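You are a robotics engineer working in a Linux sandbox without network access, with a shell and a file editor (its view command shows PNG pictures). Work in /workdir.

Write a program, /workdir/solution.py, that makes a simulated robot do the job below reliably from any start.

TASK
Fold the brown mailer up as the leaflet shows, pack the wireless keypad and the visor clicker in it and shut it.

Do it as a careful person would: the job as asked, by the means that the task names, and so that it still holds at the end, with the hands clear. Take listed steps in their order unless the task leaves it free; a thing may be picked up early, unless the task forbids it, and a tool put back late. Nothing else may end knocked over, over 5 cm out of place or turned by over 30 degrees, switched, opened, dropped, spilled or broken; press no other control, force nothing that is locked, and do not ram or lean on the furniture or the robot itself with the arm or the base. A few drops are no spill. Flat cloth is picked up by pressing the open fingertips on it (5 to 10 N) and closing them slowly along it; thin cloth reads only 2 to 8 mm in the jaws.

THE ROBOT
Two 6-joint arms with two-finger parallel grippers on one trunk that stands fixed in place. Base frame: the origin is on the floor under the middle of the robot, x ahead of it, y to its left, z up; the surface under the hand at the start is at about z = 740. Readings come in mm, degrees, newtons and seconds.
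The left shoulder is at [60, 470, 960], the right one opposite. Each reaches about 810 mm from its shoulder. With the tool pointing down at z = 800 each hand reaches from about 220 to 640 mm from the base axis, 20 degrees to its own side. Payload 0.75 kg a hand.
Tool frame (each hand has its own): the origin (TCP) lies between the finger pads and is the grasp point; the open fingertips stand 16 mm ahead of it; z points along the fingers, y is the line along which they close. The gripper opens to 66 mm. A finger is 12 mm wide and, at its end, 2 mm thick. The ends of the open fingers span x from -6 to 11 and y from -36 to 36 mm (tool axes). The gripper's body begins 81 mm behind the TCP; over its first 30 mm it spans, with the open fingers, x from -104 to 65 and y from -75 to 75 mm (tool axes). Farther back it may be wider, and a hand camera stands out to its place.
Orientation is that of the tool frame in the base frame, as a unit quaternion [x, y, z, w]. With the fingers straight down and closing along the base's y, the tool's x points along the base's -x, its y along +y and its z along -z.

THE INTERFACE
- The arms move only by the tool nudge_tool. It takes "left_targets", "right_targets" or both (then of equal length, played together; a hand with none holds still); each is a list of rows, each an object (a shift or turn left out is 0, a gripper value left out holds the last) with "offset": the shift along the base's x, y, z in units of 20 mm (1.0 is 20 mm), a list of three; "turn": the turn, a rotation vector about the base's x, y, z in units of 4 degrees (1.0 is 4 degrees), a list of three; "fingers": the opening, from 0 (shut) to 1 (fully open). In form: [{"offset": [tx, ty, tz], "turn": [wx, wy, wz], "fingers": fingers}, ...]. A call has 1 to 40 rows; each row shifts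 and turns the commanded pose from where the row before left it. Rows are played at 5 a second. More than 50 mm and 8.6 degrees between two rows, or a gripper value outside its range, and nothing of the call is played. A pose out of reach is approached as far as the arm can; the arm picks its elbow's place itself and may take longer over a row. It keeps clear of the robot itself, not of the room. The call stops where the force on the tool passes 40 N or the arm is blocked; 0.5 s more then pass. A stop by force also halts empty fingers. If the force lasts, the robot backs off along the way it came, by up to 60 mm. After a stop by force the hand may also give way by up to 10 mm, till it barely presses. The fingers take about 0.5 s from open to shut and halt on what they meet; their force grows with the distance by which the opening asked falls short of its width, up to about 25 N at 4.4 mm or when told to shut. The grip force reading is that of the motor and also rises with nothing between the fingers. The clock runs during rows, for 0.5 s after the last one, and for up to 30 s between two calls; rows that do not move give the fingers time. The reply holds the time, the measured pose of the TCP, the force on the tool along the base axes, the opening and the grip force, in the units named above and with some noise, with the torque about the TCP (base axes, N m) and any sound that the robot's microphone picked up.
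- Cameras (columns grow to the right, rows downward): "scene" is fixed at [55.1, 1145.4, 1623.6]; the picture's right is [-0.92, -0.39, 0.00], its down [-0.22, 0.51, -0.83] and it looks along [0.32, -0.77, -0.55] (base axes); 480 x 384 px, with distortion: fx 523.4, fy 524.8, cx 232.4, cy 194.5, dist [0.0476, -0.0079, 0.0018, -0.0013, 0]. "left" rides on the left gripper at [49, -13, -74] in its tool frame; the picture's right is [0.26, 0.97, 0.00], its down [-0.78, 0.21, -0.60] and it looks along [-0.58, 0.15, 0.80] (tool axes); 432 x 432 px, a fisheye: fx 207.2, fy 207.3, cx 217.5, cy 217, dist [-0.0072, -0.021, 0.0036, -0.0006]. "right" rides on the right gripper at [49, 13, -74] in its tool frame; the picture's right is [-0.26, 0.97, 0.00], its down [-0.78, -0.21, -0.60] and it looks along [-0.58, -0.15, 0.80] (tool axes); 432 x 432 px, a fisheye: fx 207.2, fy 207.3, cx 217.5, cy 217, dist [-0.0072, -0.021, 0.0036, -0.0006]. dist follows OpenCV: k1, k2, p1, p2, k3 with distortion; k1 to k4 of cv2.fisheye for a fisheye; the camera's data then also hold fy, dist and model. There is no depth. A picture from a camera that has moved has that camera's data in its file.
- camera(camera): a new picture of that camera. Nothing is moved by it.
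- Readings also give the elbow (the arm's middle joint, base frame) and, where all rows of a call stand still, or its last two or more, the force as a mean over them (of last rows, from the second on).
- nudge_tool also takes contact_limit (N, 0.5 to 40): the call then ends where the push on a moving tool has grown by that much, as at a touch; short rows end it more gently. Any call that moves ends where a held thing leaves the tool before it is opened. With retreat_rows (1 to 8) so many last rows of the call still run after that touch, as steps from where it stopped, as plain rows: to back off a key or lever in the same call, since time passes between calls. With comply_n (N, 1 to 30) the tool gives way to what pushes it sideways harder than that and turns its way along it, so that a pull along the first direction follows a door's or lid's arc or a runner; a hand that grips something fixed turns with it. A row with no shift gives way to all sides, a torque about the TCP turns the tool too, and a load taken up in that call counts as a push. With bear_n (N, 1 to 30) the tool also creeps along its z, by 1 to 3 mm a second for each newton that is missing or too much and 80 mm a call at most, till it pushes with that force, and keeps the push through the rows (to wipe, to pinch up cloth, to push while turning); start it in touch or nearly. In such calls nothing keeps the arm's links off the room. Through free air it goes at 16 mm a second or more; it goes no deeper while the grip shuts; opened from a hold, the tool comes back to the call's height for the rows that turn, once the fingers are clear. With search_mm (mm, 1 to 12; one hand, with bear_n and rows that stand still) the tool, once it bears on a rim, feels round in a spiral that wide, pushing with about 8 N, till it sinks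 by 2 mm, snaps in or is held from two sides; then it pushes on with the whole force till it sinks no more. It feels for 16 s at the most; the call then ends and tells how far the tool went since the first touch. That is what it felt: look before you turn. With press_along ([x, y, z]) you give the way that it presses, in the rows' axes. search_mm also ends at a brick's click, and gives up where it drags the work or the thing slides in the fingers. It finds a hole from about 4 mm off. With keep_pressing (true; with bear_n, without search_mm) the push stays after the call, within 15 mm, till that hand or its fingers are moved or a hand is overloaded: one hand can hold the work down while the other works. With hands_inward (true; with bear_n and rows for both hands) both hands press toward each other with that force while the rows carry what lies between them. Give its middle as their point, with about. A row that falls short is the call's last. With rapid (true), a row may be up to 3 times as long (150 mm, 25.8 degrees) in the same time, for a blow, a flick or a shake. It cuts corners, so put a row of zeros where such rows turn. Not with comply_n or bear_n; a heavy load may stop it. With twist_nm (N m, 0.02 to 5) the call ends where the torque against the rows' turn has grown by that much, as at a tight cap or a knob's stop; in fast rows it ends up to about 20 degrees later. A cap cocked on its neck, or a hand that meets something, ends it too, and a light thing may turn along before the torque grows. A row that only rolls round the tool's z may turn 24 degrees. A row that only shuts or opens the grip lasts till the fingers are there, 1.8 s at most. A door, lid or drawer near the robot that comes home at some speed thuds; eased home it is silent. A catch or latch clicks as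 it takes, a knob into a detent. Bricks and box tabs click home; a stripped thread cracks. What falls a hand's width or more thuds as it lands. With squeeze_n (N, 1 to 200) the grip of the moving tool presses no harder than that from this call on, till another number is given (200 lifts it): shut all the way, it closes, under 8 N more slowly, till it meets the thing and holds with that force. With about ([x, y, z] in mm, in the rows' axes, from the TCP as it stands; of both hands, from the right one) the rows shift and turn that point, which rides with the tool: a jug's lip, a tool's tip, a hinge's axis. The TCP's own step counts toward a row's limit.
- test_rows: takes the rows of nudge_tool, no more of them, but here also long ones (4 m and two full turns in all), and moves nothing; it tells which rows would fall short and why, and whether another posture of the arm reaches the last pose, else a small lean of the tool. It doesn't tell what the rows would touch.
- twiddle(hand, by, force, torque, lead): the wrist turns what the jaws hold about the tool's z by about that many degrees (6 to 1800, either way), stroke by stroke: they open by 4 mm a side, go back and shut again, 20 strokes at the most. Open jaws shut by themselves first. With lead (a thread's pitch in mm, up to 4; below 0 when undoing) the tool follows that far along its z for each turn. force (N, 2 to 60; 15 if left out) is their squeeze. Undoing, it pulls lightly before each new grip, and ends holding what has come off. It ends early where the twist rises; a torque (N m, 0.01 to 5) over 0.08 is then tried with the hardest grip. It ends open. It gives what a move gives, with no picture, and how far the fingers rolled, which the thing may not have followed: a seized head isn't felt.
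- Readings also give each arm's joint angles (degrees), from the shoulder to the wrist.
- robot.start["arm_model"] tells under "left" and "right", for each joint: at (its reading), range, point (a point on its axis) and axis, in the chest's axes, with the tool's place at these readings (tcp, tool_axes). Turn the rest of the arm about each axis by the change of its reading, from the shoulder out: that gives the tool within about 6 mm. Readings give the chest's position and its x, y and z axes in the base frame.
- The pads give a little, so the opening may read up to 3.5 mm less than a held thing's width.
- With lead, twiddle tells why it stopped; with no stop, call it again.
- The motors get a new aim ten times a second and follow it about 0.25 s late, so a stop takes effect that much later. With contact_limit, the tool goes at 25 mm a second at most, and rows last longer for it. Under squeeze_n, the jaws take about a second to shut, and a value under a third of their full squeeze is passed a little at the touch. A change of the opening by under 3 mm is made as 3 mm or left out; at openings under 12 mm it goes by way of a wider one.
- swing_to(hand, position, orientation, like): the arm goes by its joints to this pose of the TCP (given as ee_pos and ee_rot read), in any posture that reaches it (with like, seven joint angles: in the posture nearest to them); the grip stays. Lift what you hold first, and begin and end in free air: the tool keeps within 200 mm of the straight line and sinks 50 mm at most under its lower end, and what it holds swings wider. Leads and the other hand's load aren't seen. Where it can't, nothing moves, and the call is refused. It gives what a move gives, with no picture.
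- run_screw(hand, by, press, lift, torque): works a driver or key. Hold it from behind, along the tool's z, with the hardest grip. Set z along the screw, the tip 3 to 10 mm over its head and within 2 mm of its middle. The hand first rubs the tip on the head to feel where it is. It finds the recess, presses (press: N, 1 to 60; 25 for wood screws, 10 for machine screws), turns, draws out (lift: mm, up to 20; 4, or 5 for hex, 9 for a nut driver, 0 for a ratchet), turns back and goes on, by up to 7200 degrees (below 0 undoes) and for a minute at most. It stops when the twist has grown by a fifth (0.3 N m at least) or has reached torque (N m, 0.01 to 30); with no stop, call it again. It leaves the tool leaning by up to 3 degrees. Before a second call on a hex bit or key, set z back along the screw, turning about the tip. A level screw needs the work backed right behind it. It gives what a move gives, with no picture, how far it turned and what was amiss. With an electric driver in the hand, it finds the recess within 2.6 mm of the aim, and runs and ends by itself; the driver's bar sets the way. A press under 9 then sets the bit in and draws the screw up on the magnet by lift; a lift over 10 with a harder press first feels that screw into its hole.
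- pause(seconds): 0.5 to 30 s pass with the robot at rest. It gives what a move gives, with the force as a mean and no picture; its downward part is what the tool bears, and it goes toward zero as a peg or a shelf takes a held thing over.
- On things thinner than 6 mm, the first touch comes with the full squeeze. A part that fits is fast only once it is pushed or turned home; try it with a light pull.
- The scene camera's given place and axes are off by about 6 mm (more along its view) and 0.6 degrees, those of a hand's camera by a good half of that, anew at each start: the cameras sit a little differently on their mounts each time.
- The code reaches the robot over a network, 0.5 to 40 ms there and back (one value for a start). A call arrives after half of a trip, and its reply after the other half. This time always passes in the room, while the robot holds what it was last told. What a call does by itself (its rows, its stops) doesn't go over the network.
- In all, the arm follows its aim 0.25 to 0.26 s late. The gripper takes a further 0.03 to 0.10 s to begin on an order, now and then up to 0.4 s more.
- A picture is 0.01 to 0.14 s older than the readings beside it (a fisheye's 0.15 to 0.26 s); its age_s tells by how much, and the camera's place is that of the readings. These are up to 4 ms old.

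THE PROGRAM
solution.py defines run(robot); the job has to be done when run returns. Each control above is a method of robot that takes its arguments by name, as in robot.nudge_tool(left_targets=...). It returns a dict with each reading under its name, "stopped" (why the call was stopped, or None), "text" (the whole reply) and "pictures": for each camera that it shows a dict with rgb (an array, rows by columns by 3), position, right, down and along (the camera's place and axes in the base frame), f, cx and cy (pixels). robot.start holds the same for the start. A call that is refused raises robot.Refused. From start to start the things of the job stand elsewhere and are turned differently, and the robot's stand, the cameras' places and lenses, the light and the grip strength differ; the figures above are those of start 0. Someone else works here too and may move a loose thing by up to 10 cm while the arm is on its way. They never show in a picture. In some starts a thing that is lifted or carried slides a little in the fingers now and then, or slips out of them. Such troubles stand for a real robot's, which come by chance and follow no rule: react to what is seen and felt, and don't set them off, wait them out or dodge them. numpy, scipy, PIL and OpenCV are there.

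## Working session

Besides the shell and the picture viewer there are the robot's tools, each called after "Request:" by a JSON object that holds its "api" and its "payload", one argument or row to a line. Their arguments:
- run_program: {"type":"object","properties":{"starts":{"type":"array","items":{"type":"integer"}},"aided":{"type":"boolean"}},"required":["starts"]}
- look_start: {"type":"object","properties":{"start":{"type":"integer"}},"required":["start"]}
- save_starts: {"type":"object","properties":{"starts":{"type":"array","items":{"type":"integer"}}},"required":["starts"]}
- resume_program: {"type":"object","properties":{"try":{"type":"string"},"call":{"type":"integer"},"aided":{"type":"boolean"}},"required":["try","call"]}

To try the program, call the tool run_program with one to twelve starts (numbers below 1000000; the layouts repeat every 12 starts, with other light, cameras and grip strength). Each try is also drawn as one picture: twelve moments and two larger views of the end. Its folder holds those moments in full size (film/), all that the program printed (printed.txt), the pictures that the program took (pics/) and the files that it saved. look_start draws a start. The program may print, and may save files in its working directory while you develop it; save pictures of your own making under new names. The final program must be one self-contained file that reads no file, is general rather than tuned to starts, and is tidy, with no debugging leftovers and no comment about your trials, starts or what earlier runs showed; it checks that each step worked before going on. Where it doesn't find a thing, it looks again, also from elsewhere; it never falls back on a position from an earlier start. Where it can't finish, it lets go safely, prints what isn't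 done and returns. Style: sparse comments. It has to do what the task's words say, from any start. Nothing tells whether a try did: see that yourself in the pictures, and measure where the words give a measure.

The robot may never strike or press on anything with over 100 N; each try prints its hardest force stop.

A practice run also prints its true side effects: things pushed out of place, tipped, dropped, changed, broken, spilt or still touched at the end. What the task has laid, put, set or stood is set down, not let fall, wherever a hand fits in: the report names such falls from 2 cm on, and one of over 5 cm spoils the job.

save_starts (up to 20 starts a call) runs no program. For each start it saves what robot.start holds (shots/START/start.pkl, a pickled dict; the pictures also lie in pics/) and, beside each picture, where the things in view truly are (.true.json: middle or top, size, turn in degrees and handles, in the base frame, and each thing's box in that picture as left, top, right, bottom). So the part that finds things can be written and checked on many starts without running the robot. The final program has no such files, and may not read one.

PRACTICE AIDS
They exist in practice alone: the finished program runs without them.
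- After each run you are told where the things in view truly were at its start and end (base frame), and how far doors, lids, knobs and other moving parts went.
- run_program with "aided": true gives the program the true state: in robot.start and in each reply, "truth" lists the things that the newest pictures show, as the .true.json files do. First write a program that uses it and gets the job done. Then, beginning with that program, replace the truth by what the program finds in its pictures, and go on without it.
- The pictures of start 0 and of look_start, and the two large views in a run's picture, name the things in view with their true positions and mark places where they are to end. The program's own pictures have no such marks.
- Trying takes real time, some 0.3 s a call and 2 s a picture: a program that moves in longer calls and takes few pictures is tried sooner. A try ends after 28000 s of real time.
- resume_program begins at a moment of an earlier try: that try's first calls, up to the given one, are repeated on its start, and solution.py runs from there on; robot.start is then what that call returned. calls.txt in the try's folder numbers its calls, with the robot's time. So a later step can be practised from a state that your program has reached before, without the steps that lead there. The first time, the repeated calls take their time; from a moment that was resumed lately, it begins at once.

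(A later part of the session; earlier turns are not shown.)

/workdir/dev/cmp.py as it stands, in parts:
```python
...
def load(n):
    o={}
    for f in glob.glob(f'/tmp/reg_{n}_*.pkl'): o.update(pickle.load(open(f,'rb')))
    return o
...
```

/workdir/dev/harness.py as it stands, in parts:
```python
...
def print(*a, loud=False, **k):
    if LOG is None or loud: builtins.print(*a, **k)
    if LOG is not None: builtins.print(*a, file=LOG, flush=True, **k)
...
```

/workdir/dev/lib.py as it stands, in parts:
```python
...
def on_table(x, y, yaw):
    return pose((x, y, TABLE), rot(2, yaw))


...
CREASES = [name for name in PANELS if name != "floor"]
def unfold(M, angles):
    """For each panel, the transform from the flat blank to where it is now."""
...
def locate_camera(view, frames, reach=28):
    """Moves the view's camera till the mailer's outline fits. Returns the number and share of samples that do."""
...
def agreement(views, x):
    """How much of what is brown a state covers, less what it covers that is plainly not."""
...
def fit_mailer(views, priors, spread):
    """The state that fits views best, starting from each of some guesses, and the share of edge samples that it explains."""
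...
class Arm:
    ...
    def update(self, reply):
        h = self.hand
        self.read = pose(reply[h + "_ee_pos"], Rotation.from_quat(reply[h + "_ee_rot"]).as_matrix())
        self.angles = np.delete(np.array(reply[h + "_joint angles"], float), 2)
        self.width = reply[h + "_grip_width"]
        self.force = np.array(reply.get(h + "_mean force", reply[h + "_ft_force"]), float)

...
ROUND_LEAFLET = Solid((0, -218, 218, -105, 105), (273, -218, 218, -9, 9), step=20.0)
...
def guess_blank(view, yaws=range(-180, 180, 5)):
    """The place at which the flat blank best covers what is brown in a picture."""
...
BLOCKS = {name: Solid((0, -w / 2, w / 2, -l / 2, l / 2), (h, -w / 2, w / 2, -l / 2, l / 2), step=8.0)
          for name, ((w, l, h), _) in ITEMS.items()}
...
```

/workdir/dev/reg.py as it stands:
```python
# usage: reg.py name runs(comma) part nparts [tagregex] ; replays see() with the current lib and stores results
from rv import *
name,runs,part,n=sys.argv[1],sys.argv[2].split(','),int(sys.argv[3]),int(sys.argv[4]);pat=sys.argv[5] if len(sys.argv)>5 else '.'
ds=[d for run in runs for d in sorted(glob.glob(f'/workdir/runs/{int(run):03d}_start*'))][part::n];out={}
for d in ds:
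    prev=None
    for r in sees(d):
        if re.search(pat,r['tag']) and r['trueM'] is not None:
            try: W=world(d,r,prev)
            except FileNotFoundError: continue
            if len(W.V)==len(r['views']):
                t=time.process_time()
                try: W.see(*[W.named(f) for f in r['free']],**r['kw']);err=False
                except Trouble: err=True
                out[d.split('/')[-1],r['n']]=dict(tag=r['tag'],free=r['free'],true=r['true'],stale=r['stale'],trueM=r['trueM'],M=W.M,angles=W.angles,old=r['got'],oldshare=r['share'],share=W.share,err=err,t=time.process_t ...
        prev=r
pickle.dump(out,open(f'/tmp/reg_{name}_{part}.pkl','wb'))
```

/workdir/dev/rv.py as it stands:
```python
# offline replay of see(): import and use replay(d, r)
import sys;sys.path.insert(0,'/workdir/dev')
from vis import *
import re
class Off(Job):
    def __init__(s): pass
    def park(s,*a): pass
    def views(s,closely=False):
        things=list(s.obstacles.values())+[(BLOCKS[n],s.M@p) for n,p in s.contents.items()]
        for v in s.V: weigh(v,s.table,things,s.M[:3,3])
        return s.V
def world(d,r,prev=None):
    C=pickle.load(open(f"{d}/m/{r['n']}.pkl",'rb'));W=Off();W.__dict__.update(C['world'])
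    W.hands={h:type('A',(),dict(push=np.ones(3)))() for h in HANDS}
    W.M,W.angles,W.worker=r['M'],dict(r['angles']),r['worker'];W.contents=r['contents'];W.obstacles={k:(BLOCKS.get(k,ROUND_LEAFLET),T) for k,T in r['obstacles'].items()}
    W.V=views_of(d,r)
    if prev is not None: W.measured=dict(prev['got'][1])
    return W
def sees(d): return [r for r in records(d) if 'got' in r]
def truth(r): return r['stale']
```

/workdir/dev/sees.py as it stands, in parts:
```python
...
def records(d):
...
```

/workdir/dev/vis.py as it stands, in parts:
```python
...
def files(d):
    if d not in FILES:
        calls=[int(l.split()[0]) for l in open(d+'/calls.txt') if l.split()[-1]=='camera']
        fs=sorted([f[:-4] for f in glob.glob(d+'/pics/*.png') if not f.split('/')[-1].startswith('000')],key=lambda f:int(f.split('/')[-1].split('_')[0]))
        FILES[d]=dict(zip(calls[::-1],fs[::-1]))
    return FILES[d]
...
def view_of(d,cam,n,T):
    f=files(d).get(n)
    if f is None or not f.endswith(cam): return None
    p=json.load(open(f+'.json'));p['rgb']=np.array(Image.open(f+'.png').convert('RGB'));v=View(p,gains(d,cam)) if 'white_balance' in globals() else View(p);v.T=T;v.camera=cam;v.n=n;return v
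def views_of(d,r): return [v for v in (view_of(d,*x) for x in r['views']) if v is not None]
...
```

```bash
cd /workdir; cat > /tmp/b.py <<'E'
from rv import *
d='/workdir/runs/082_start132'
r=[r for r in records(d) if r['tag']=='failed'][0]
C=pickle.load(open(f"{d}/m/{r['n']}.pkl",'rb'));W=Off();W.__dict__.update(C['world']);W.obstacles={k:(BLOCKS.get(k,ROUND_LEAFLET),T) for k,T in C['obstacles'].items()}
W.V=views_of(d,r)[:2];W.M=on_table(402,-22,-93);V=W.views();flat=np.zeros(len(CREASES));spread=np.r_[10,10,5,flat+.1]
for y in (-93,87):
    x,s=fit_mailer(V,[np.r_[402,-22,y,flat]],spread);print(x[:3],s,agreement(V,x))
print([guess_blank(v) for v in V])
d='/workdir/runs/082_start143';F=files(d);V=[]
for n in sorted(F)[:26]:
    v=view_of(d,F[n].split('_')[-1],n,None);v.T=v.given;V.append(v)
print([np.round(guess_blank(v)[1]) for v in V[:6]])
for v in V:
    c,s=locate_camera(v,unfold(on_table(240.5,118.5,-88),{}));print(v.camera[0],c,round(s,2),end='; ')
E
cd dev; PYTHONPATH=. timeout 250 python3 /tmp/b.py
```

```text
Traceback (most recent call last):
  File "/tmp/b.py", line 1, in <module>
    from rv import *
  File "/workdir/dev/rv.py", line 3, in <module>
    from vis import *
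  File "/workdir/dev/vis.py", line 2, in <module>
    exec(open('/workdir/dev/lib.py').read())
    ~~~~^^^^^^^^^^^^^^^^^^^^^^^^^^^^^^^^^^^^
  File "<string>", line 11, in <module>
ModuleNotFoundError: No module named 'cv2'
```

```bash
cd /workdir; cat /tmp/r0.txt | tail -5; cat /tmp/r1.txt | tail -5; ls -la /tmp/reg_wb_*; ps aux | grep reg.py | head; cat /tmp/b.py
```

```text
agent    19080  0.0  0.0   7696  3208 ?        S    08:19   0:00 timeout 1500 python3 dev/reg.py wb 79,80,82 0 2
agent    19082  0.0  0.0   7696  3264 ?        S    08:19   0:00 timeout 1500 python3 dev/reg.py wb 79,80,82 1 2
agent    19337  0.0  0.0   4320  2640 ?        S    08:22   0:00 grep reg.py
from rv import *
d='/workdir/runs/082_start132'
r=[r for r in records(d) if r['tag']=='failed'][0]
C=pickle.load(open(f"{d}/m/{r['n']}.pkl",'rb'));W=Off();W.__dict__.update(C['world']);W.obstacles={k:(BLOCKS.get(k,ROUND_LEAFLET),T) for k,T in C['obstacles'].items()}
W.V=views_of(d,r)[:2];W.M=on_table(402,-22,-93);V=W.views();flat=np.zeros(len(CREASES));spread=np.r_[10,10,5,flat+.1]
for y in (-93,87):
    x,s=fit_mailer(V,[np.r_[402,-22,y,flat]],spread);print(x[:3],s,agreement(V,x))
print([guess_blank(v) for v in V])
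d='/workdir/runs/082_start143';F=files(d);V=[]
for n in sorted(F)[:26]:
    v=view_of(d,F[n].split('_')[-1],n,None);v.T=v.given;V.append(v)
print([np.round(guess_blank(v)[1]) for v in V[:6]])
for v in V:
    c,s=locate_camera(v,unfold(on_table(240.5,118.5,-88),{}));print(v.camera[0],c,round(s,2),end='; ')ls: cannot access '/tmp/reg_wb_*': No such file or directory
```

```bash
cd /workdir; sed -i '1i import sys;sys.path.insert(0,"/workdir/dev")' /tmp/b.py; timeout 400 python3 /tmp/b.py
```

```text
[402.5 -24.5 -92.8] 0.6213389121338913 8536.215
[402.5 -24.6  87.1] 0.6194968553459119 6328.847
[(np.float64(0.3543359614616825), (np.float64(400.0), np.float64(-24.0), -95)), (np.float64(0.47304513790763775), (np.float64(400.0), np.float64(-24.0), -90))]
[array([248., 136., -90.]), array([248., 128., -90.]), array([352., 184., -30.]), array([240., 144., -90.]), array([240., 136., -90.]), array([256., 136., -90.])]
l 230 0.92; r 167 0.87; l 81 0.95; r 102 0.97; l 153 0.92; r 118 0.98; l 54 0.43; r 0 0.0; l 173 0.63; l 207 0.73; l 130 0.44; l 176 0.6; l 133 0.87; l 161 0.59; l 149 0.53; l 197 0.75; l 169 0.64; r 118 0.53; r 139 0.64; r 167 0.82; r 111 0.51; r 200 0.74; r 192 0.83; r 57 1.0; r 161 0.65; r 133 0.64; 
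```

Request:
{"api": "save_starts", "payload": {
  "starts": [220,221,222,223,224,225,226,227,228,229,230,231,232,233,234,235,236,237,238,239]
}}

```text
shots/220: start.pkl, pics/000_scene.true.json, pics/000_right.true.json, pics/000_left.true.json
shots/221: start.pkl, pics/000_scene.true.json, pics/000_right.true.json, pics/000_left.true.json
shots/222: start.pkl, pics/000_scene.true.json, pics/000_right.true.json, pics/000_left.true.json
shots/223: start.pkl, pics/000_scene.true.json, pics/000_right.true.json, pics/000_left.true.json
shots/224: start.pkl, pics/000_scene.true.json, pics/000_right.true.json, pics/000_left.true.json
shots/225: start.pkl, pics/000_scene.true.json, pics/000_right.true.json, pics/000_left.true.json
shots/226: start.pkl, pics/000_scene.true.json, pics/000_right.true.json, pics/000_left.true.json
shots/227: start.pkl, pics/000_scene.true.json, pics/000_right.true.json, pics/000_left.true.json
shots/228: start.pkl, pics/000_scene.true.json, pics/000_right.true.json, pics/000_left.true.json
shots/229: start.pkl, pics/000_scene.true.json, pics/000_right.true.json, pics/000_left.true.json
shots/230: start.pkl, pics/000_scene.true.json, pics/000_right.true.json, pics/000_left.true.json
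shots/231: start.pkl, pics/000_scene.true.json, pics/000_right.true.json, pics/000_left.true.json
shots/232: start.pkl, pics/000_scene.true.json, pics/000_right.true.json, pics/000_left.true.json
shots/233: start.pkl, pics/000_scene.true.json, pics/000_right.true.json, pics/000_left.true.json
shots/234: start.pkl, pics/000_scene.true.json, pics/000_right.true.json, pics/000_left.true.json
shots/235: start.pkl, pics/000_scene.true.json, pics/000_right.true.json, pics/000_left.true.json
shots/236: start.pkl, pics/000_scene.true.json, pics/000_right.true.json, pics/000_left.true.json
shots/237: start.pkl, pics/000_scene.true.json, pics/000_right.true.json, pics/000_left.true.json
shots/238: start.pkl, pics/000_scene.true.json, pics/000_right.true.json, pics/000_left.true.json
shots/239: start.pkl, pics/000_scene.true.json, pics/000_right.true.json, pics/000_left.true.json
```

Request:
{"api": "save_starts", "payload": {
  "starts": [240,241,242,243,244,245,246,247,248,249,250,251,252,253,254,255,256,257,258,259]
}}

```text
shots/240: start.pkl, pics/000_scene.true.json, pics/000_right.true.json, pics/000_left.true.json
shots/241: start.pkl, pics/000_scene.true.json, pics/000_right.true.json, pics/000_left.true.json
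shots/242: start.pkl, pics/000_scene.true.json, pics/000_right.true.json, pics/000_left.true.json
shots/243: start.pkl, pics/000_scene.true.json, pics/000_right.true.json, pics/000_left.true.json
shots/244: start.pkl, pics/000_scene.true.json, pics/000_right.true.json, pics/000_left.true.json
shots/245: start.pkl, pics/000_scene.true.json, pics/000_right.true.json, pics/000_left.true.json
shots/246: start.pkl, pics/000_scene.true.json, pics/000_right.true.json, pics/000_left.true.json
shots/247: start.pkl, pics/000_scene.true.json, pics/000_right.true.json, pics/000_left.true.json
shots/248: start.pkl, pics/000_scene.true.json, pics/000_right.true.json, pics/000_left.true.json
shots/249: start.pkl, pics/000_scene.true.json, pics/000_right.true.json, pics/000_left.true.json
shots/250: start.pkl, pics/000_scene.true.json, pics/000_right.true.json, pics/000_left.true.json
shots/251: start.pkl, pics/000_scene.true.json, pics/000_right.true.json, pics/000_left.true.json
shots/252: start.pkl, pics/000_scene.true.json, pics/000_right.true.json, pics/000_left.true.json
shots/253: start.pkl, pics/000_scene.true.json, pics/000_right.true.json, pics/000_left.true.json
shots/254: start.pkl, pics/000_scene.true.json, pics/000_right.true.json, pics/000_left.true.json
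shots/255: start.pkl, pics/000_scene.true.json, pics/000_right.true.json, pics/000_left.true.json
shots/256: start.pkl, pics/000_scene.true.json, pics/000_right.true.json, pics/000_left.true.json
shots/257: start.pkl, pics/000_scene.true.json, pics/000_right.true.json, pics/000_left.true.json
shots/258: start.pkl, pics/000_scene.true.json, pics/000_right.true.json, pics/000_left.true.json
shots/259: start.pkl, pics/000_scene.true.json, pics/000_right.true.json, pics/000_left.true.json
```

Request:
{"api": "save_starts", "payload": {
  "starts": [260,261,262,263,264,265,266,267,268,269,270,271,272,273,274,275,276,277,278,279]
}}

```text
shots/260: start.pkl, pics/000_scene.true.json, pics/000_right.true.json, pics/000_left.true.json
shots/261: start.pkl, pics/000_scene.true.json, pics/000_right.true.json, pics/000_left.true.json
shots/262: start.pkl, pics/000_scene.true.json, pics/000_right.true.json, pics/000_left.true.json
shots/263: start.pkl, pics/000_scene.true.json, pics/000_right.true.json, pics/000_left.true.json
shots/264: start.pkl, pics/000_scene.true.json, pics/000_right.true.json, pics/000_left.true.json
shots/265: start.pkl, pics/000_scene.true.json, pics/000_right.true.json, pics/000_left.true.json
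shots/266: start.pkl, pics/000_scene.true.json, pics/000_right.true.json, pics/000_left.true.json
shots/267: start.pkl, pics/000_scene.true.json, pics/000_right.true.json, pics/000_left.true.json
shots/268: start.pkl, pics/000_scene.true.json, pics/000_right.true.json, pics/000_left.true.json
shots/269: start.pkl, pics/000_scene.true.json, pics/000_right.true.json, pics/000_left.true.json
shots/270: start.pkl, pics/000_scene.true.json, pics/000_right.true.json, pics/000_left.true.json
shots/271: start.pkl, pics/000_scene.true.json, pics/000_right.true.json, pics/000_left.true.json
shots/272: start.pkl, pics/000_scene.true.json, pics/000_right.true.json, pics/000_left.true.json
shots/273: start.pkl, pics/000_scene.true.json, pics/000_right.true.json, pics/000_left.true.json
shots/274: start.pkl, pics/000_scene.true.json, pics/000_right.true.json, pics/000_left.true.json
shots/275: start.pkl, pics/000_scene.true.json, pics/000_right.true.json, pics/000_left.true.json
shots/276: start.pkl, pics/000_scene.true.json, pics/000_right.true.json, pics/000_left.true.json
shots/277: start.pkl, pics/000_scene.true.json, pics/000_right.true.json, pics/000_left.true.json
shots/278: start.pkl, pics/000_scene.true.json, pics/000_right.true.json, pics/000_left.true.json
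shots/279: start.pkl, pics/000_scene.true.json, pics/000_right.true.json, pics/000_left.true.json
```

Request:
{"api": "save_starts", "payload": {
  "starts": [280,281,282,283,284,285,286,287,288,289,290,291,292,293,294,295,296,297,298,299]
}}

```text
shots/280: start.pkl, pics/000_scene.true.json, pics/000_right.true.json, pics/000_left.true.json
shots/281: start.pkl, pics/000_scene.true.json, pics/000_right.true.json, pics/000_left.true.json
shots/282: start.pkl, pics/000_scene.true.json, pics/000_right.true.json, pics/000_left.true.json
shots/283: start.pkl, pics/000_scene.true.json, pics/000_right.true.json, pics/000_left.true.json
shots/284: start.pkl, pics/000_scene.true.json, pics/000_right.true.json, pics/000_left.true.json
shots/285: start.pkl, pics/000_scene.true.json, pics/000_right.true.json, pics/000_left.true.json
shots/286: start.pkl, pics/000_scene.true.json, pics/000_right.true.json, pics/000_left.true.json
shots/287: start.pkl, pics/000_scene.true.json, pics/000_right.true.json, pics/000_left.true.json
shots/288: start.pkl, pics/000_scene.true.json, pics/000_right.true.json, pics/000_left.true.json
shots/289: start.pkl, pics/000_scene.true.json, pics/000_right.true.json, pics/000_left.true.json
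shots/290: start.pkl, pics/000_scene.true.json, pics/000_right.true.json, pics/000_left.true.json
shots/291: start.pkl, pics/000_scene.true.json, pics/000_right.true.json, pics/000_left.true.json
shots/292: start.pkl, pics/000_scene.true.json, pics/000_right.true.json, pics/000_left.true.json
shots/293: start.pkl, pics/000_scene.true.json, pics/000_right.true.json, pics/000_left.true.json
shots/294: start.pkl, pics/000_scene.true.json, pics/000_right.true.json, pics/000_left.true.json
shots/295: start.pkl, pics/000_scene.true.json, pics/000_right.true.json, pics/000_left.true.json
shots/296: start.pkl, pics/000_scene.true.json, pics/000_right.true.json, pics/000_left.true.json
shots/297: start.pkl, pics/000_scene.true.json, pics/000_right.true.json, pics/000_left.true.json
shots/298: start.pkl, pics/000_scene.true.json, pics/000_right.true.json, pics/000_left.true.json
shots/299: start.pkl, pics/000_scene.true.json, pics/000_right.true.json, pics/000_left.true.json
```

```bash
cd /workdir; cat src/c_fit.py
```

```text
# ------------------------------------------------- fitting it to pictures

def rim_now(frames, index, lift):
    F = np.array([frames[name] for name in PANELS])[RIM_PANEL[index]]
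    return np.einsum("nij,nj->ni", F[:, :3, :3], RIM_POINT[index] + lift[:, None] * UP) + F[:, :3, 3]


def contours(view, frames):
    """The rim samples that hide something: number, face, pixel, outward way in the picture, and whether they hide card."""
    index, eye = np.arange(len(RIM_PANEL)), view.T[:3, 3]
    R = np.array([frames[name][:3, :3] for name in PANELS])[RIM_PANEL]
    P = rim_now(frames, index, np.zeros(len(index)))
    out, face = np.einsum("nij,nj->ni", R, RIM_OUT), R[:, :, 2]
    sight = unit(P - eye)
    across = unit(np.cross(sight, np.cross(face, out)))
    across *= np.sign((across * out).sum(1))[:, None]
    lift = CARD / 2 * np.where(ON_LABEL, -1, np.sign((across * face).sum(1)))
    P = P + lift[:, None] * face
    far = norm(P - eye, axis=1)
    beside = unit(P + across * (3.5 * far / view.focus[0] + 1.5)[:, None] - eye)
    pixel = view.project(P)
    along = unit(view.project(P + 0.5 * np.cross(face, out)) - pixel)
    way = along[:, ::-1] * (1, -1)
    way *= np.sign(((view.project(P + 0.5 * across) - pixel) * way).sum(1))[:, None]
    behind = cast(frames, eye, beside)[0] - far
    facing = (sight * face).sum(1)
    ok = np.where(ON_LABEL, (behind > -8) & (facing > 0.25), (behind > 14) & (np.abs(facing) > 0.15)) & view.inside(pixel, 5)
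    return index[ok], lift[ok], pixel[ok], way[ok], (np.isfinite(behind) & ~ON_LABEL)[ok]


def match_edges(view, frames, reach, inner=False):
    """Seeks the step from brown to not brown near each contour sample; against card, a step in brightness will do."""
    index, lift, pixel, way, on_card = contours(view, frames)
    steps = np.arange(-reach - 2, reach + 2.1, 0.5)
    line = pixel[:, None] + way[:, None] * steps[:, None]
    warm, light = view.sample(view.warm, line), view.sample(view.light, line)
    brown = warm > view.neutral + 0.06
    lit = view.inside(line) & (light > np.where(brown, 0.12, 0.36) * view.white)
    shade = 0.3 * np.log(light + 0.1 * view.white)
    slope = np.where(on_card[:, None], np.abs(shade[:, 3:-5] - shade[:, 5:-3]), warm[:, 3:-5] - warm[:, 5:-3])
    step = np.where(on_card[:, None], 2.5 * slope * brown[:, :-8] * brown[:, 8:] * inner, warm[:, :-8] - warm[:, 8:])
    step = (step > 0.045) & lit[:, :-8] & lit[:, 8:]
    k = np.clip((step * slope * (1 - 0.4 * (steps[4:-4] / reach) ** 2)).argmax(1), 1, slope.shape[1] - 2)
    i = np.arange(len(k))
    a, b, c = slope[i, k - 1], slope[i, k], slope[i, k + 1]
    offset = steps[k + 4] + 0.25 * np.clip((a - c) / np.minimum(a - 2 * b + c, -1e-9), -1, 1)
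    ok = step[i, k]
    middle = len(steps) // 2
    seen = lit[:, middle - 4] & lit[:, middle + 4] & (inner | ~on_card) & (ok | (view.sample(view.glare, line[:, middle - 4]) < 0.5))
    return index[ok], lift[ok], (pixel + way * offset[:, None])[ok], way[ok], int(seen.sum())


def locate_camera(view, frames, reach=28):
    """Moves the view's camera till the mailer's outline fits. Returns the number and share of samples that do."""
    for r in [r for r in (28, 20, 12, 6) if r <= reach] + [3, 2]:
        index, lift, found, way, seen = match_edges(view, frames, r)
        if len(index) < 40:
            return 0, 0.0
        P = rim_now(frames, index, lift)
        fit = least_squares(lambda x: ((view.project(P, view.T @ small(x)) - found) * way).sum(1),
                            np.zeros(6), loss="cauchy", f_scale=max(0.5, r / 6), max_nfev=12)
        view.T = view.T @ small(fit.x)
    good = np.abs(fit.fun) < 1
    view.matches = index[good], lift[good], found[good], way[good]
    return int(good.sum()), good.sum() / max(seen, 1)


# A state is the mailer's x, y and yaw, followed by the angles of its creases.

def hangs_on(panel, crease):
    return panel == crease or panel != "floor" and hangs_on(PANELS[panel][0], crease)


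TURNS_WITH = np.array([[hangs_on(panel, crease) for crease in CREASES] for panel in PANELS])
LEAST = np.array([-np.inf] * 3 + [-70 if "ear" in name else -3 for name in CREASES])
OUTLINES = [np.c_[P, np.full(len(P), CARD / 2)] for P in (np.linspace(o, np.roll(o, -1, 0), 1 + 12 // len(o), False, axis=1).reshape(-1, 2)
                                                           for _, _, _, o in PANELS.values())]


def state_frames(x):
    return unfold(on_table(*x[:3]), dict(zip(CREASES, x[3:])))


def refine(views, x, prior, spread, reaches):
    """Fits a state to the edges in views. Returns it with the number of samples that fit and of those in sight."""
    for reach in reaches:
        frames, rows, misses, seen = state_frames(x), [], [], 0
        hinges = np.array([x[:3] * (1, 1, 0)] + [at(frames[name], PANELS[name][1]) for name in CREASES])
        axes = np.radians([UP] + [frames[name][:3, :3] @ np.cross(PANELS[name][2], UP) for name in CREASES])
        for view in views:
            index, lift, found, way, count = match_edges(view, frames, reach, reach < 7)
            P = rim_now(frames, index, lift)
            miss = ((view.project(P + np.tri(4, 3, -1)[:, None] * (1 - np.tri(4, 3, -2))[:, None]) - found) * way).sum(2)
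            slope = (miss[1:] - miss[0]).T
            turns = np.einsum("ni,nki->nk", slope, np.cross(axes, P[:, None] - hinges))
            rows.append(np.c_[slope[:, :2], turns[:, 0], turns[:, 1:] * TURNS_WITH[RIM_PANEL[index]]])
            misses.append(miss[0])
            seen += count
        J, miss, step = np.vstack(rows), np.concatenate(misses), np.zeros(len(x))
        for _ in range(5):
            weight = 0.25 / (1 + ((miss + J @ step) / max(0.8, reach / 4)) ** 2)
            step = -np.linalg.solve(J.T * weight @ J + np.diag(spread ** -2.0), J.T * weight @ miss + (x - prior) / spread ** 2)
        x = np.maximum(x + step, LEAST)
    return x, int((np.abs(miss + J @ step) < 1.5).sum()), seen


def agreement(views, x):
    """How much of what is brown a state covers, less what it covers that is plainly not."""
    frames = state_frames(x)
    P, total = np.vstack([at(frames[name], outline) for name, outline in zip(PANELS, OUTLINES)]), 0.0
    for view in views:
        cover = np.zeros(view.evidence.shape, np.uint8)
        for outline in np.split(np.int32(8 * view.project(P)), np.cumsum([len(o) for o in OUTLINES])[:-1]):
            cv2.fillPoly(cover, [outline], 1, shift=4)
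        if at(inv(frames["lid"]), view.T[:3, 3])[2] < 0:
            cv2.fillPoly(cover, [np.int32(8 * view.project(at(frames["lid"], np.c_[LABEL, np.zeros(4)])))], 0, shift=4)
        total += view.evidence[cover > 0].sum()
    return total


def scan(views, x, prior, spread, which):
    """Tries the whole likely range of some of a state's numbers, one after the other."""
    for k in which:
        values = np.r_[x[k], prior[k] + spread[k] * np.linspace(-2.5, 2.5, 19)]
        trials = np.tile(x, (len(values), 1))
        trials[:, k] = np.maximum(values, LEAST[k])
        x = max(trials, key=lambda t: agreement(views, t) - 8 * ((t[k] - prior[k]) / spread[k]) ** 2)
    return x


def fit_mailer(views, priors, spread):
    """The state that fits views best, starting from each of some guesses, and the share of edge samples that it explains."""
    wide = [k for k in range(3, len(spread)) if spread[k] > 7]
    which = [0, 1, 2] * 2 * bool(spread[0] > 7) + wide + [0, 1, 2] + wide
    fits = [refine(views, x, prior, spread, (12, 8, 5, 3, 2))
            for prior in priors for x in (prior, scan(views, prior, prior, spread, which))]
    x, good, seen = max(fits, key=lambda fit: agreement(views, fit[0]) + 3 * fit[1])
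    return x, good / max(seen, 60)
```

```bash
cd /workdir; cat src/a_geom.py | sed -n 1,200p; cat /tmp/r0.txt /tmp/r1.txt | tail; ls /tmp/reg_wb*
```

```text
"""Folds a roll-end mailer with two arms, packs a keypad and a clicker in it and shuts it.

A model of the blank is fitted to the pictures before and after each fold. One hand holds while the other bends.
Lengths are in millimetres, angles in degrees and forces in newtons.
"""
import re
from collections import Counter
from contextlib import contextmanager
from itertools import product

import cv2
import numpy as np
from numpy.linalg import inv, norm
from scipy.ndimage import gaussian_filter, map_coordinates
from scipy.optimize import least_squares, minimize
from scipy.spatial import ConvexHull, QhullError
from scipy.spatial.transform import Rotation

TABLE = 740.0
HANDS = ("left", "right")
SIDE = {"left": -1, "right": 1}
OTHER = {"left": "right", "right": "left"}
UP = np.array([0.0, 0.0, 1.0])


class Trouble(Exception):
    """A step that could not be done."""


# ---------------------------------------------------------------- geometry

def pose(p=(0, 0, 0), R=np.eye(3)):
    T = np.eye(4)
    T[:3, :3], T[:3, 3] = R, p
    return T


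def unit(v):
    v = np.asarray(v, float)
    return v / (norm(v, axis=-1, keepdims=True) + 1e-12)


def sin(deg):
    return np.sin(np.radians(deg))


def cos(deg):
    return np.cos(np.radians(deg))


def heading(v):
    return np.degrees(np.arctan2(v[1], v[0]))


def wrap(deg):
    return (deg + 180) % 360 - 180


def rot(axis, deg):
    R, i, j = np.eye(3), (axis + 1) % 3, (axis + 2) % 3
    R[i, i] = R[j, j] = cos(deg)
    R[j, i], R[i, j] = sin(deg), -sin(deg)
    return R


def turn(vector):
    return cv2.Rodrigues(np.radians(np.asarray(vector, float)))[0]


def turn_of(R):
    return Rotation.from_matrix(R[:3, :3]).as_rotvec(degrees=True)


def aim(z, y):
    z, y = unit(z), np.asarray(y, float)
    y = unit(y - z * (y @ z))
    return np.array([np.cross(y, z), y, z]).T


def at(T, points):
    return np.asarray(points, float) @ T[:3, :3].T + T[:3, 3]


def small(x):
    return pose(x[:3], turn(x[3:6]))


def on_table(x, y, yaw):
    return pose((x, y, TABLE), rot(2, yaw))


def shifted(T, v):
    return pose(T[:3, 3] + v, T[:3, :3])


def between(A, B, t):
    R = turn(t * turn_of(B[:3, :3] @ A[:3, :3].T)) @ A[:3, :3]
    return pose(A[:3, 3] + t * (B[:3, 3] - A[:3, 3]), R)


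DOWN = aim((0, 0, -1), (0, 1, 0))


# -------------------------------------------------------------- kinematics

Q_LOW = np.array([-175.0, -104, 2, -175, -105, -175])
Q_HIGH = np.array([175.0, 70, 178, 175, 126, 175])
FLANGE = aim((1, 0, 0), (0, 1, 0))
UPPER_ARM = np.hypot(60, 300)


def shoulder(hand):
    return np.array([60.0, -470.0 * SIDE[hand], 960.0])


def chain(hand, q):
    """The tool's pose, and a point and the axis of each joint."""
    s, p, R = SIDE[hand], shoulder(hand), np.eye(3)
    links = ((2, s, q[0], (0, 0, 0)), (1, 1, q[1], (60, 0, 300)), (1, 1, q[2] - 90, (200, 0, 0)),
             (0, s, q[3], (100, 0, 0)), (1, 1, q[4], (105, 0, 0)), (0, s, q[5], (95, 0, 0)))
    points, axes = [], []
    for axis, sign, angle, link in links:
        points.append(p)
        axes.append(sign * R[:, axis])
        R = R @ rot(axis, sign * angle)
        p = p + R @ link
    return pose(p, R @ FLANGE), np.array(points), np.array(axes)


def forward(hand, q):
    return chain(hand, q)[0]


def postures(hand, T):
    """Both wrist postures that give this pose, whatever the joints' ranges."""
    s, w = SIDE[hand], T[:3, 3] - 200 * T[:3, 2] - shoulder(hand)
    r, d = np.hypot(w[0], w[1]), norm(w)
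    if not 20 < d < UPPER_ARM + 299.9:
        return []
    lean = 90 - heading((r, w[2])) - np.degrees(np.arccos((UPPER_ARM ** 2 + d * d - 9e4) / (2 * UPPER_ARM * d)))
    q2 = lean - heading((300, 60))
    dip = heading((r - UPPER_ARM * sin(lean), UPPER_ARM * cos(lean) - w[2]))
    R = (rot(2, heading(w)) @ rot(1, dip)).T @ T[:3, :3] @ FLANGE.T
    bend = np.degrees(np.arccos(np.clip(R[0, 0], -1, 1)))
    return [np.array([s * heading(w), q2, dip + 90 - q2, s * heading((-k * R[2, 0], k * R[1, 0])), k * bend,
                      s * heading((k * R[0, 2], k * R[0, 1]))]) for k in (1, -1)]


# ----------------------------------------------------------------- cameras

def white_balance(picture):
    """The gains that take a camera's colour cast off the grey things round the mailer."""
    rgb = gaussian_filter(np.float32(picture["rgb"]), (1, 1, 0)) + 4
    light = rgb.mean(2)
    red, _, blue = rgb[(light > 0.4 * np.percentile(light, 85)) & (rgb.max(2) < 250)].T
    return np.float32(np.percentile(red / blue, 25) ** np.array([-0.5, 0, 0.5]))


class View:
    """One picture with its lens and its place."""

    def __init__(self, picture, gains):
        self.rgb = np.asarray(picture["rgb"])
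        self.lens = picture  # DEV
        self.fisheye = picture.get("model") == "fisheye"
        self.dist = np.array(picture.get("dist", np.zeros(5)), float)
        self.focus = np.array([picture["f"], picture.get("fy", picture["f"])])
        self.centre = np.array([picture["cx"], picture["cy"]])
        u, _, v = np.linalg.svd(np.array([picture["right"], picture["down"], picture["along"]], float).T)
        self.given = pose(picture["position"], u @ v)
        self.T = self.given
        self.smooth = gaussian_filter(np.minimum(self.rgb * gains / gains.min(), 255), (0.6, 0.6, 0))
        self.light = self.smooth.mean(2)
        self.white = np.percentile(self.light, 85)
        self.warm = (self.smooth[..., 0] - self.smooth[..., 2]) / (3 * self.light + 0.1 * self.white)
        self.neutral = np.clip(np.percentile(self.warm[self.light > 0.5 * self.white], 25), -0.03, 0.04)
        self.glare = np.float32((self.smooth[..., 0] > 250) & (self.warm < self.neutral + 0.06))  # may be card, for all its colour tells

    def project(self, points, T=None):
        T = self.T if T is None else T
        Q, d = (np.asarray(points, float) - T[:3, 3]) @ T[:3, :3], self.dist
        if self.fisheye:
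            r = np.hypot(Q[..., 0], Q[..., 1]) + 1e-9
            a = np.minimum(np.arctan2(r, Q[..., 2]), 1.7)
            b = a * a
            xy = Q[..., :2] * (a * (1 + b * (d[0] + b * (d[1] + b * (d[2] + b * d[3])))) / r)[..., None]
        else:
            x, y = np.moveaxis(np.clip(Q[..., :2] / np.maximum(Q[..., 2:], 1), -1.2, 1.2), -1, 0)
            b = x * x + y * y
            k = 1 + b * (d[0] + b * (d[1] + b * d[4]))
            xy = np.stack([x * k + 2 * d[2] * x * y + d[3] * (b + 2 * x * x),
                           y * k + d[2] * (b + 2 * y * y) + 2 * d[3] * x * y], -1)
        return xy * self.focus + self.centre

    def rays(self, pixels, T=None):
        T = self.T if T is None else T
        want = (np.asarray(pixels, float) - self.centre) / self.focus
        xy = want.copy()
        for _ in range(7):
            r = norm(xy, axis=-1, keepdims=True) + 1e-9
/tmp/reg_wb_0.pkl
/tmp/reg_wb_1.pkl
```

```bash
cd /workdir; cat dev/vis.py; cat dev/reg.py; cat dev/cmp.py; cat shots/220/pics/000_scene.true.json | head -c 1800; ls shots/220/pics; sed -n 200,240p src/a_geom.py
```

```text
import sys;sys.path.insert(0,'/workdir/dev')
exec(open('/workdir/dev/lib.py').read())
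from sees import *
from PIL import Image,ImageDraw
import time
np.set_printoptions(precision=1, suppress=True, linewidth=200)
def ABBR(k): return k.replace('left ', 'L').replace('right ', 'R').replace('front ear', 'fe').replace('back ear', 'be')
FILES={}
def files(d):
    if d not in FILES:
        calls=[int(l.split()[0]) for l in open(d+'/calls.txt') if l.split()[-1]=='camera']
        fs=sorted([f[:-4] for f in glob.glob(d+'/pics/*.png') if not f.split('/')[-1].startswith('000')],key=lambda f:int(f.split('/')[-1].split('_')[0]))
        FILES[d]=dict(zip(calls[::-1],fs[::-1]))
    return FILES[d]
GAINS={}
def gains(d,cam):
    if (d,cam) not in GAINS: GAINS[d,cam]=white_balance(dict(rgb=np.array(Image.open(next(f for n,f in sorted(files(d).items()) if f.endswith(cam))+'.png').convert('RGB'))))
    return GAINS[d,cam]
def view_of(d,cam,n,T):
    f=files(d).get(n)
    if f is None or not f.endswith(cam): return None
    p=json.load(open(f+'.json'));p['rgb']=np.array(Image.open(f+'.png').convert('RGB'));v=View(p,gains(d,cam)) if 'white_balance' in globals() else View(p);v.T=T;v.camera=cam;v.n=n;return v
def views_of(d,r): return [v for v in (view_of(d,*x) for x in r['views']) if v is not None]
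def draw(v,frames,col=(0,255,0),im=None,k=1):
    im=im or Image.fromarray(v.rgb).resize((v.rgb.shape[1]*k,v.rgb.shape[0]*k),Image.BICUBIC);D=ImageDraw.Draw(im)
    if frames:
        idx=np.arange(len(RIM_PANEL));P=rim_now(frames,idx,np.zeros(len(idx)));eye=v.T[:3,3];far=norm(P-eye,axis=1)
        t,_=cast(frames,eye,unit(P-eye),-1.0)
        for x,y in ((v.project(P)[t>far-4]+.5)*k-.5): D.point((x,y),fill=col)
    return im
def sheet(ims,cols=4,size=400,name='a'):
    S=Image.new('RGB',(size*cols,size*((len(ims)+cols-1)//cols)))
    for k,(i,t) in enumerate(ims):
        i=i.resize((size,size*i.height//i.width),Image.BICUBIC) if i.width!=size else i.copy();ImageDraw.Draw(i).text((3,3),t,fill=(255,255,0));S.paste(i,(size*(k%cols),size*(k//cols)))
    S.save(f'/workdir/v/{name}.png')
# usage: reg.py name runs(comma) part nparts [tagregex] ; replays see() with the current lib and stores results
from rv import *
name,runs,part,n=sys.argv[1],sys.argv[2].split(','),int(sys.argv[3]),int(sys.argv[4]);pat=sys.argv[5] if len(sys.argv)>5 else '.'
ds=[d for run in runs for d in sorted(glob.glob(f'/workdir/runs/{int(run):03d}_start*'))][part::n];out={}
for d in ds:
    prev=None
    for r in sees(d):
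        if re.search(pat,r['tag']) and r['trueM'] is not None:
            try: W=world(d,r,prev)
            except FileNotFoundError: continue
            if len(W.V)==len(r['views']):
                t=time.process_time()
                try: W.see(*[W.named(f) for f in r['free']],**r['kw']);err=False
                except Trouble: err=True
                out[d.split('/')[-1],r['n']]=dict(tag=r['tag'],free=r['free'],true=r['true'],stale=r['stale'],trueM=r['trueM'],M=W.M,angles=W.angles,old=r['got'],oldshare=r['share'],share=W.share,err=err,t=time.process_time()-t,prior=r['angles'])
        prev=r
pickle.dump(out,open(f'/tmp/reg_{name}_{part}.pkl','wb'))
import sys,glob,pickle,numpy as np
def ABBR(k): return k.replace('left ', 'L').replace('right ', 'R').replace('front ear', 'fe').replace('back ear', 'be')
def load(n):
    o={}
    for f in glob.glob(f'/tmp/reg_{n}_*.pkl'): o.update(pickle.load(open(f,'rb')))
    return o
def errs(r,M,A):
    e={}
    for k,a in r['true'].items():
        if k not in r['free']: continue
        s=k.split()[-1]
        if s=='top': 
            j=k.replace('top','inner')
            if j in r['true']: e[k+'+']=A[k]+A[j]-a-r['true'][j]
        elif s!='inner': e[k]=A[k]-a
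    D=np.linalg.inv(r['trueM'])@M;e['mm']=np.hypot(*D[:2,3]);e['yaw']=np.degrees(np.arctan2(D[1,0],D[0,0]))
    return e
lim=lambda k: {'mm':5,'yaw':2.5}.get(k,22 if k.endswith('+') else 15 if 'ear' in k else 8)
B=load(sys.argv[1]);A=load(sys.argv[2]) if len(sys.argv)>2 else None;S={};n=[0,0]
for key,r in sorted(B.items()):
    if A is not None and key not in A: continue
    a=errs(r,*(r['old'] if A is None else (A[key]['M'],A[key]['angles'])));b=errs(r,r['M'],r['angles'])
    for k in b: S.setdefault(k.replace('left ','').replace('right ',''),[]).append((a[k],b[k]))
    bad=[k for k in b if max(abs(a[k]),abs(b[k]))>lim(k)]
    n[0]+=any(abs(a[k])>lim(k) for k in a);n[1]+=any(abs(b[k])>lim(k) for k in b)
    if any(abs(a[k]-b[k])>lim(k)/2 or abs(b[k])>2*lim(k) for k in bad): print(*key,r['tag'],' '.join(f'{ABBR(k)} {a[k]:.0f}->{b[k]:.0f}' for k in bad),f"{r['share']:.2f}")
print('bad',n,'of',len(B),'cpu',round(sum(r['t'] for r in B.values())))
for k,v in S.items(): v=np.abs(v);print(f'{k:10s} n={len(v):4d} median {np.median(v,0).round(1)} p95 {np.percentile(v,95,axis=0).round(1)} max {v.max(0).round(0)}')
{"time_s": 0.0, "things": [{"name": "brown mailer", "centre": [313.0, 128.0, 741.0], "size": [176.0, 113.0, 3.0], "yaw": -108.0, "tilt": 0, "foot_top_z": [740.0, 743.0], "box": [199, 198, 282, 267]}, {"name": "wireless keypad", "centre": [417.0, -181.0, 749.0], "size": [46.0, 114.0, 18.0], "yaw": 27.0, "tilt": 0, "foot_top_z": [740.0, 758.0], "box": [341, 193, 390, 220]}, {"name": "brown mailer inside", "top": [316.0, 127.0, 743.0], "size": [132.0, 86.0], "yaw": -108.0}, {"name": "visor clicker", "centre": [473.0, 342.0, 748.0], "size": [40.0, 72.0, 17.0], "yaw": -16.0, "tilt": 0, "foot_top_z": [740.0, 757.0], "box": [167, 162, 182, 175]}, {"name": "brown mailer right back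 ear", "centre": [360.0, -3.0, 741.0], "handles": [[350.0, -20.0, 741.0]], "moves": "turns", "axis": [-0.95, 0.31, 0.0], "pivot": [369.0, 20.0, 741.0], "now": 0.0, "shut_open": [90.0, 0.0], "box": [281, 205, 306, 231]}, {"name": "brown mailer left wall top", "centre": [360.0, 274.0, 741.0], "moves": "turns", "axis": [0.95, -0.31, 0.0], "pivot": [359.0, 270.0, 741.0], "now": 0.0, "shut_open": [90.0, 0.0], "box": [175, 189, 196, 226]}, {"name": "brown mailer right wall top", "centre": [265.0, -17.0, 741.0], "moves": "turns", "axis": [-0.95, 0.31, 0.0], "pivot": [266.0, -13.0, 741.0], "now": 0.0, "shut_open": [90.0, 0.0], "box": [288, 236, 306, 278]}, {"name": "brown mailer left inner wall", "centre": [371.0, 305.0, 741.0], "handles": [[378.0, 326.0, 741.0]], "moves": "turns", "axis": [0.95, -0.31, 0.0], "pivot": [361.0, 277.0, 741.0], "now": 0.0, "shut_open": [90.0, 0.0], "box": [155, 181, 194, 225]}, {"name": "brown mailer left outer wall", "centre": [350.0, 241.0, 741.0], "moves": "turns", "axis": [0.95, -0.31, 0.0], "pivot": [340.0, 212.0, 741.0], "now": -0.0, "shut_open": [90.0, 0.0], "box": [177, 18000_left.json
000_left.png
000_left.true.json
000_right.json
000_right.png
000_right.true.json
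000_scene.json
000_scene.png
000_scene.true.json
            r = norm(xy, axis=-1, keepdims=True) + 1e-9
            D = np.concatenate([xy * np.sin(r) / r, np.cos(r)] if self.fisheye else [xy, np.ones_like(r)], -1)
            xy += want - (self.project(100 * D, np.eye(4)) - self.centre) / self.focus
        return unit(D) @ T[:3, :3].T

    def inside(self, pixels, border=3):
        ok = np.all((pixels > border) & (pixels < np.array(self.light.shape[::-1]) - 1 - border), -1)
        return ok & (norm(pixels - self.centre, axis=-1) < 218 - border) if self.fisheye else ok

    def sample(self, layer, pixels):
        return map_coordinates(layer, [pixels[..., 1], pixels[..., 0]], order=1, mode="nearest")
```

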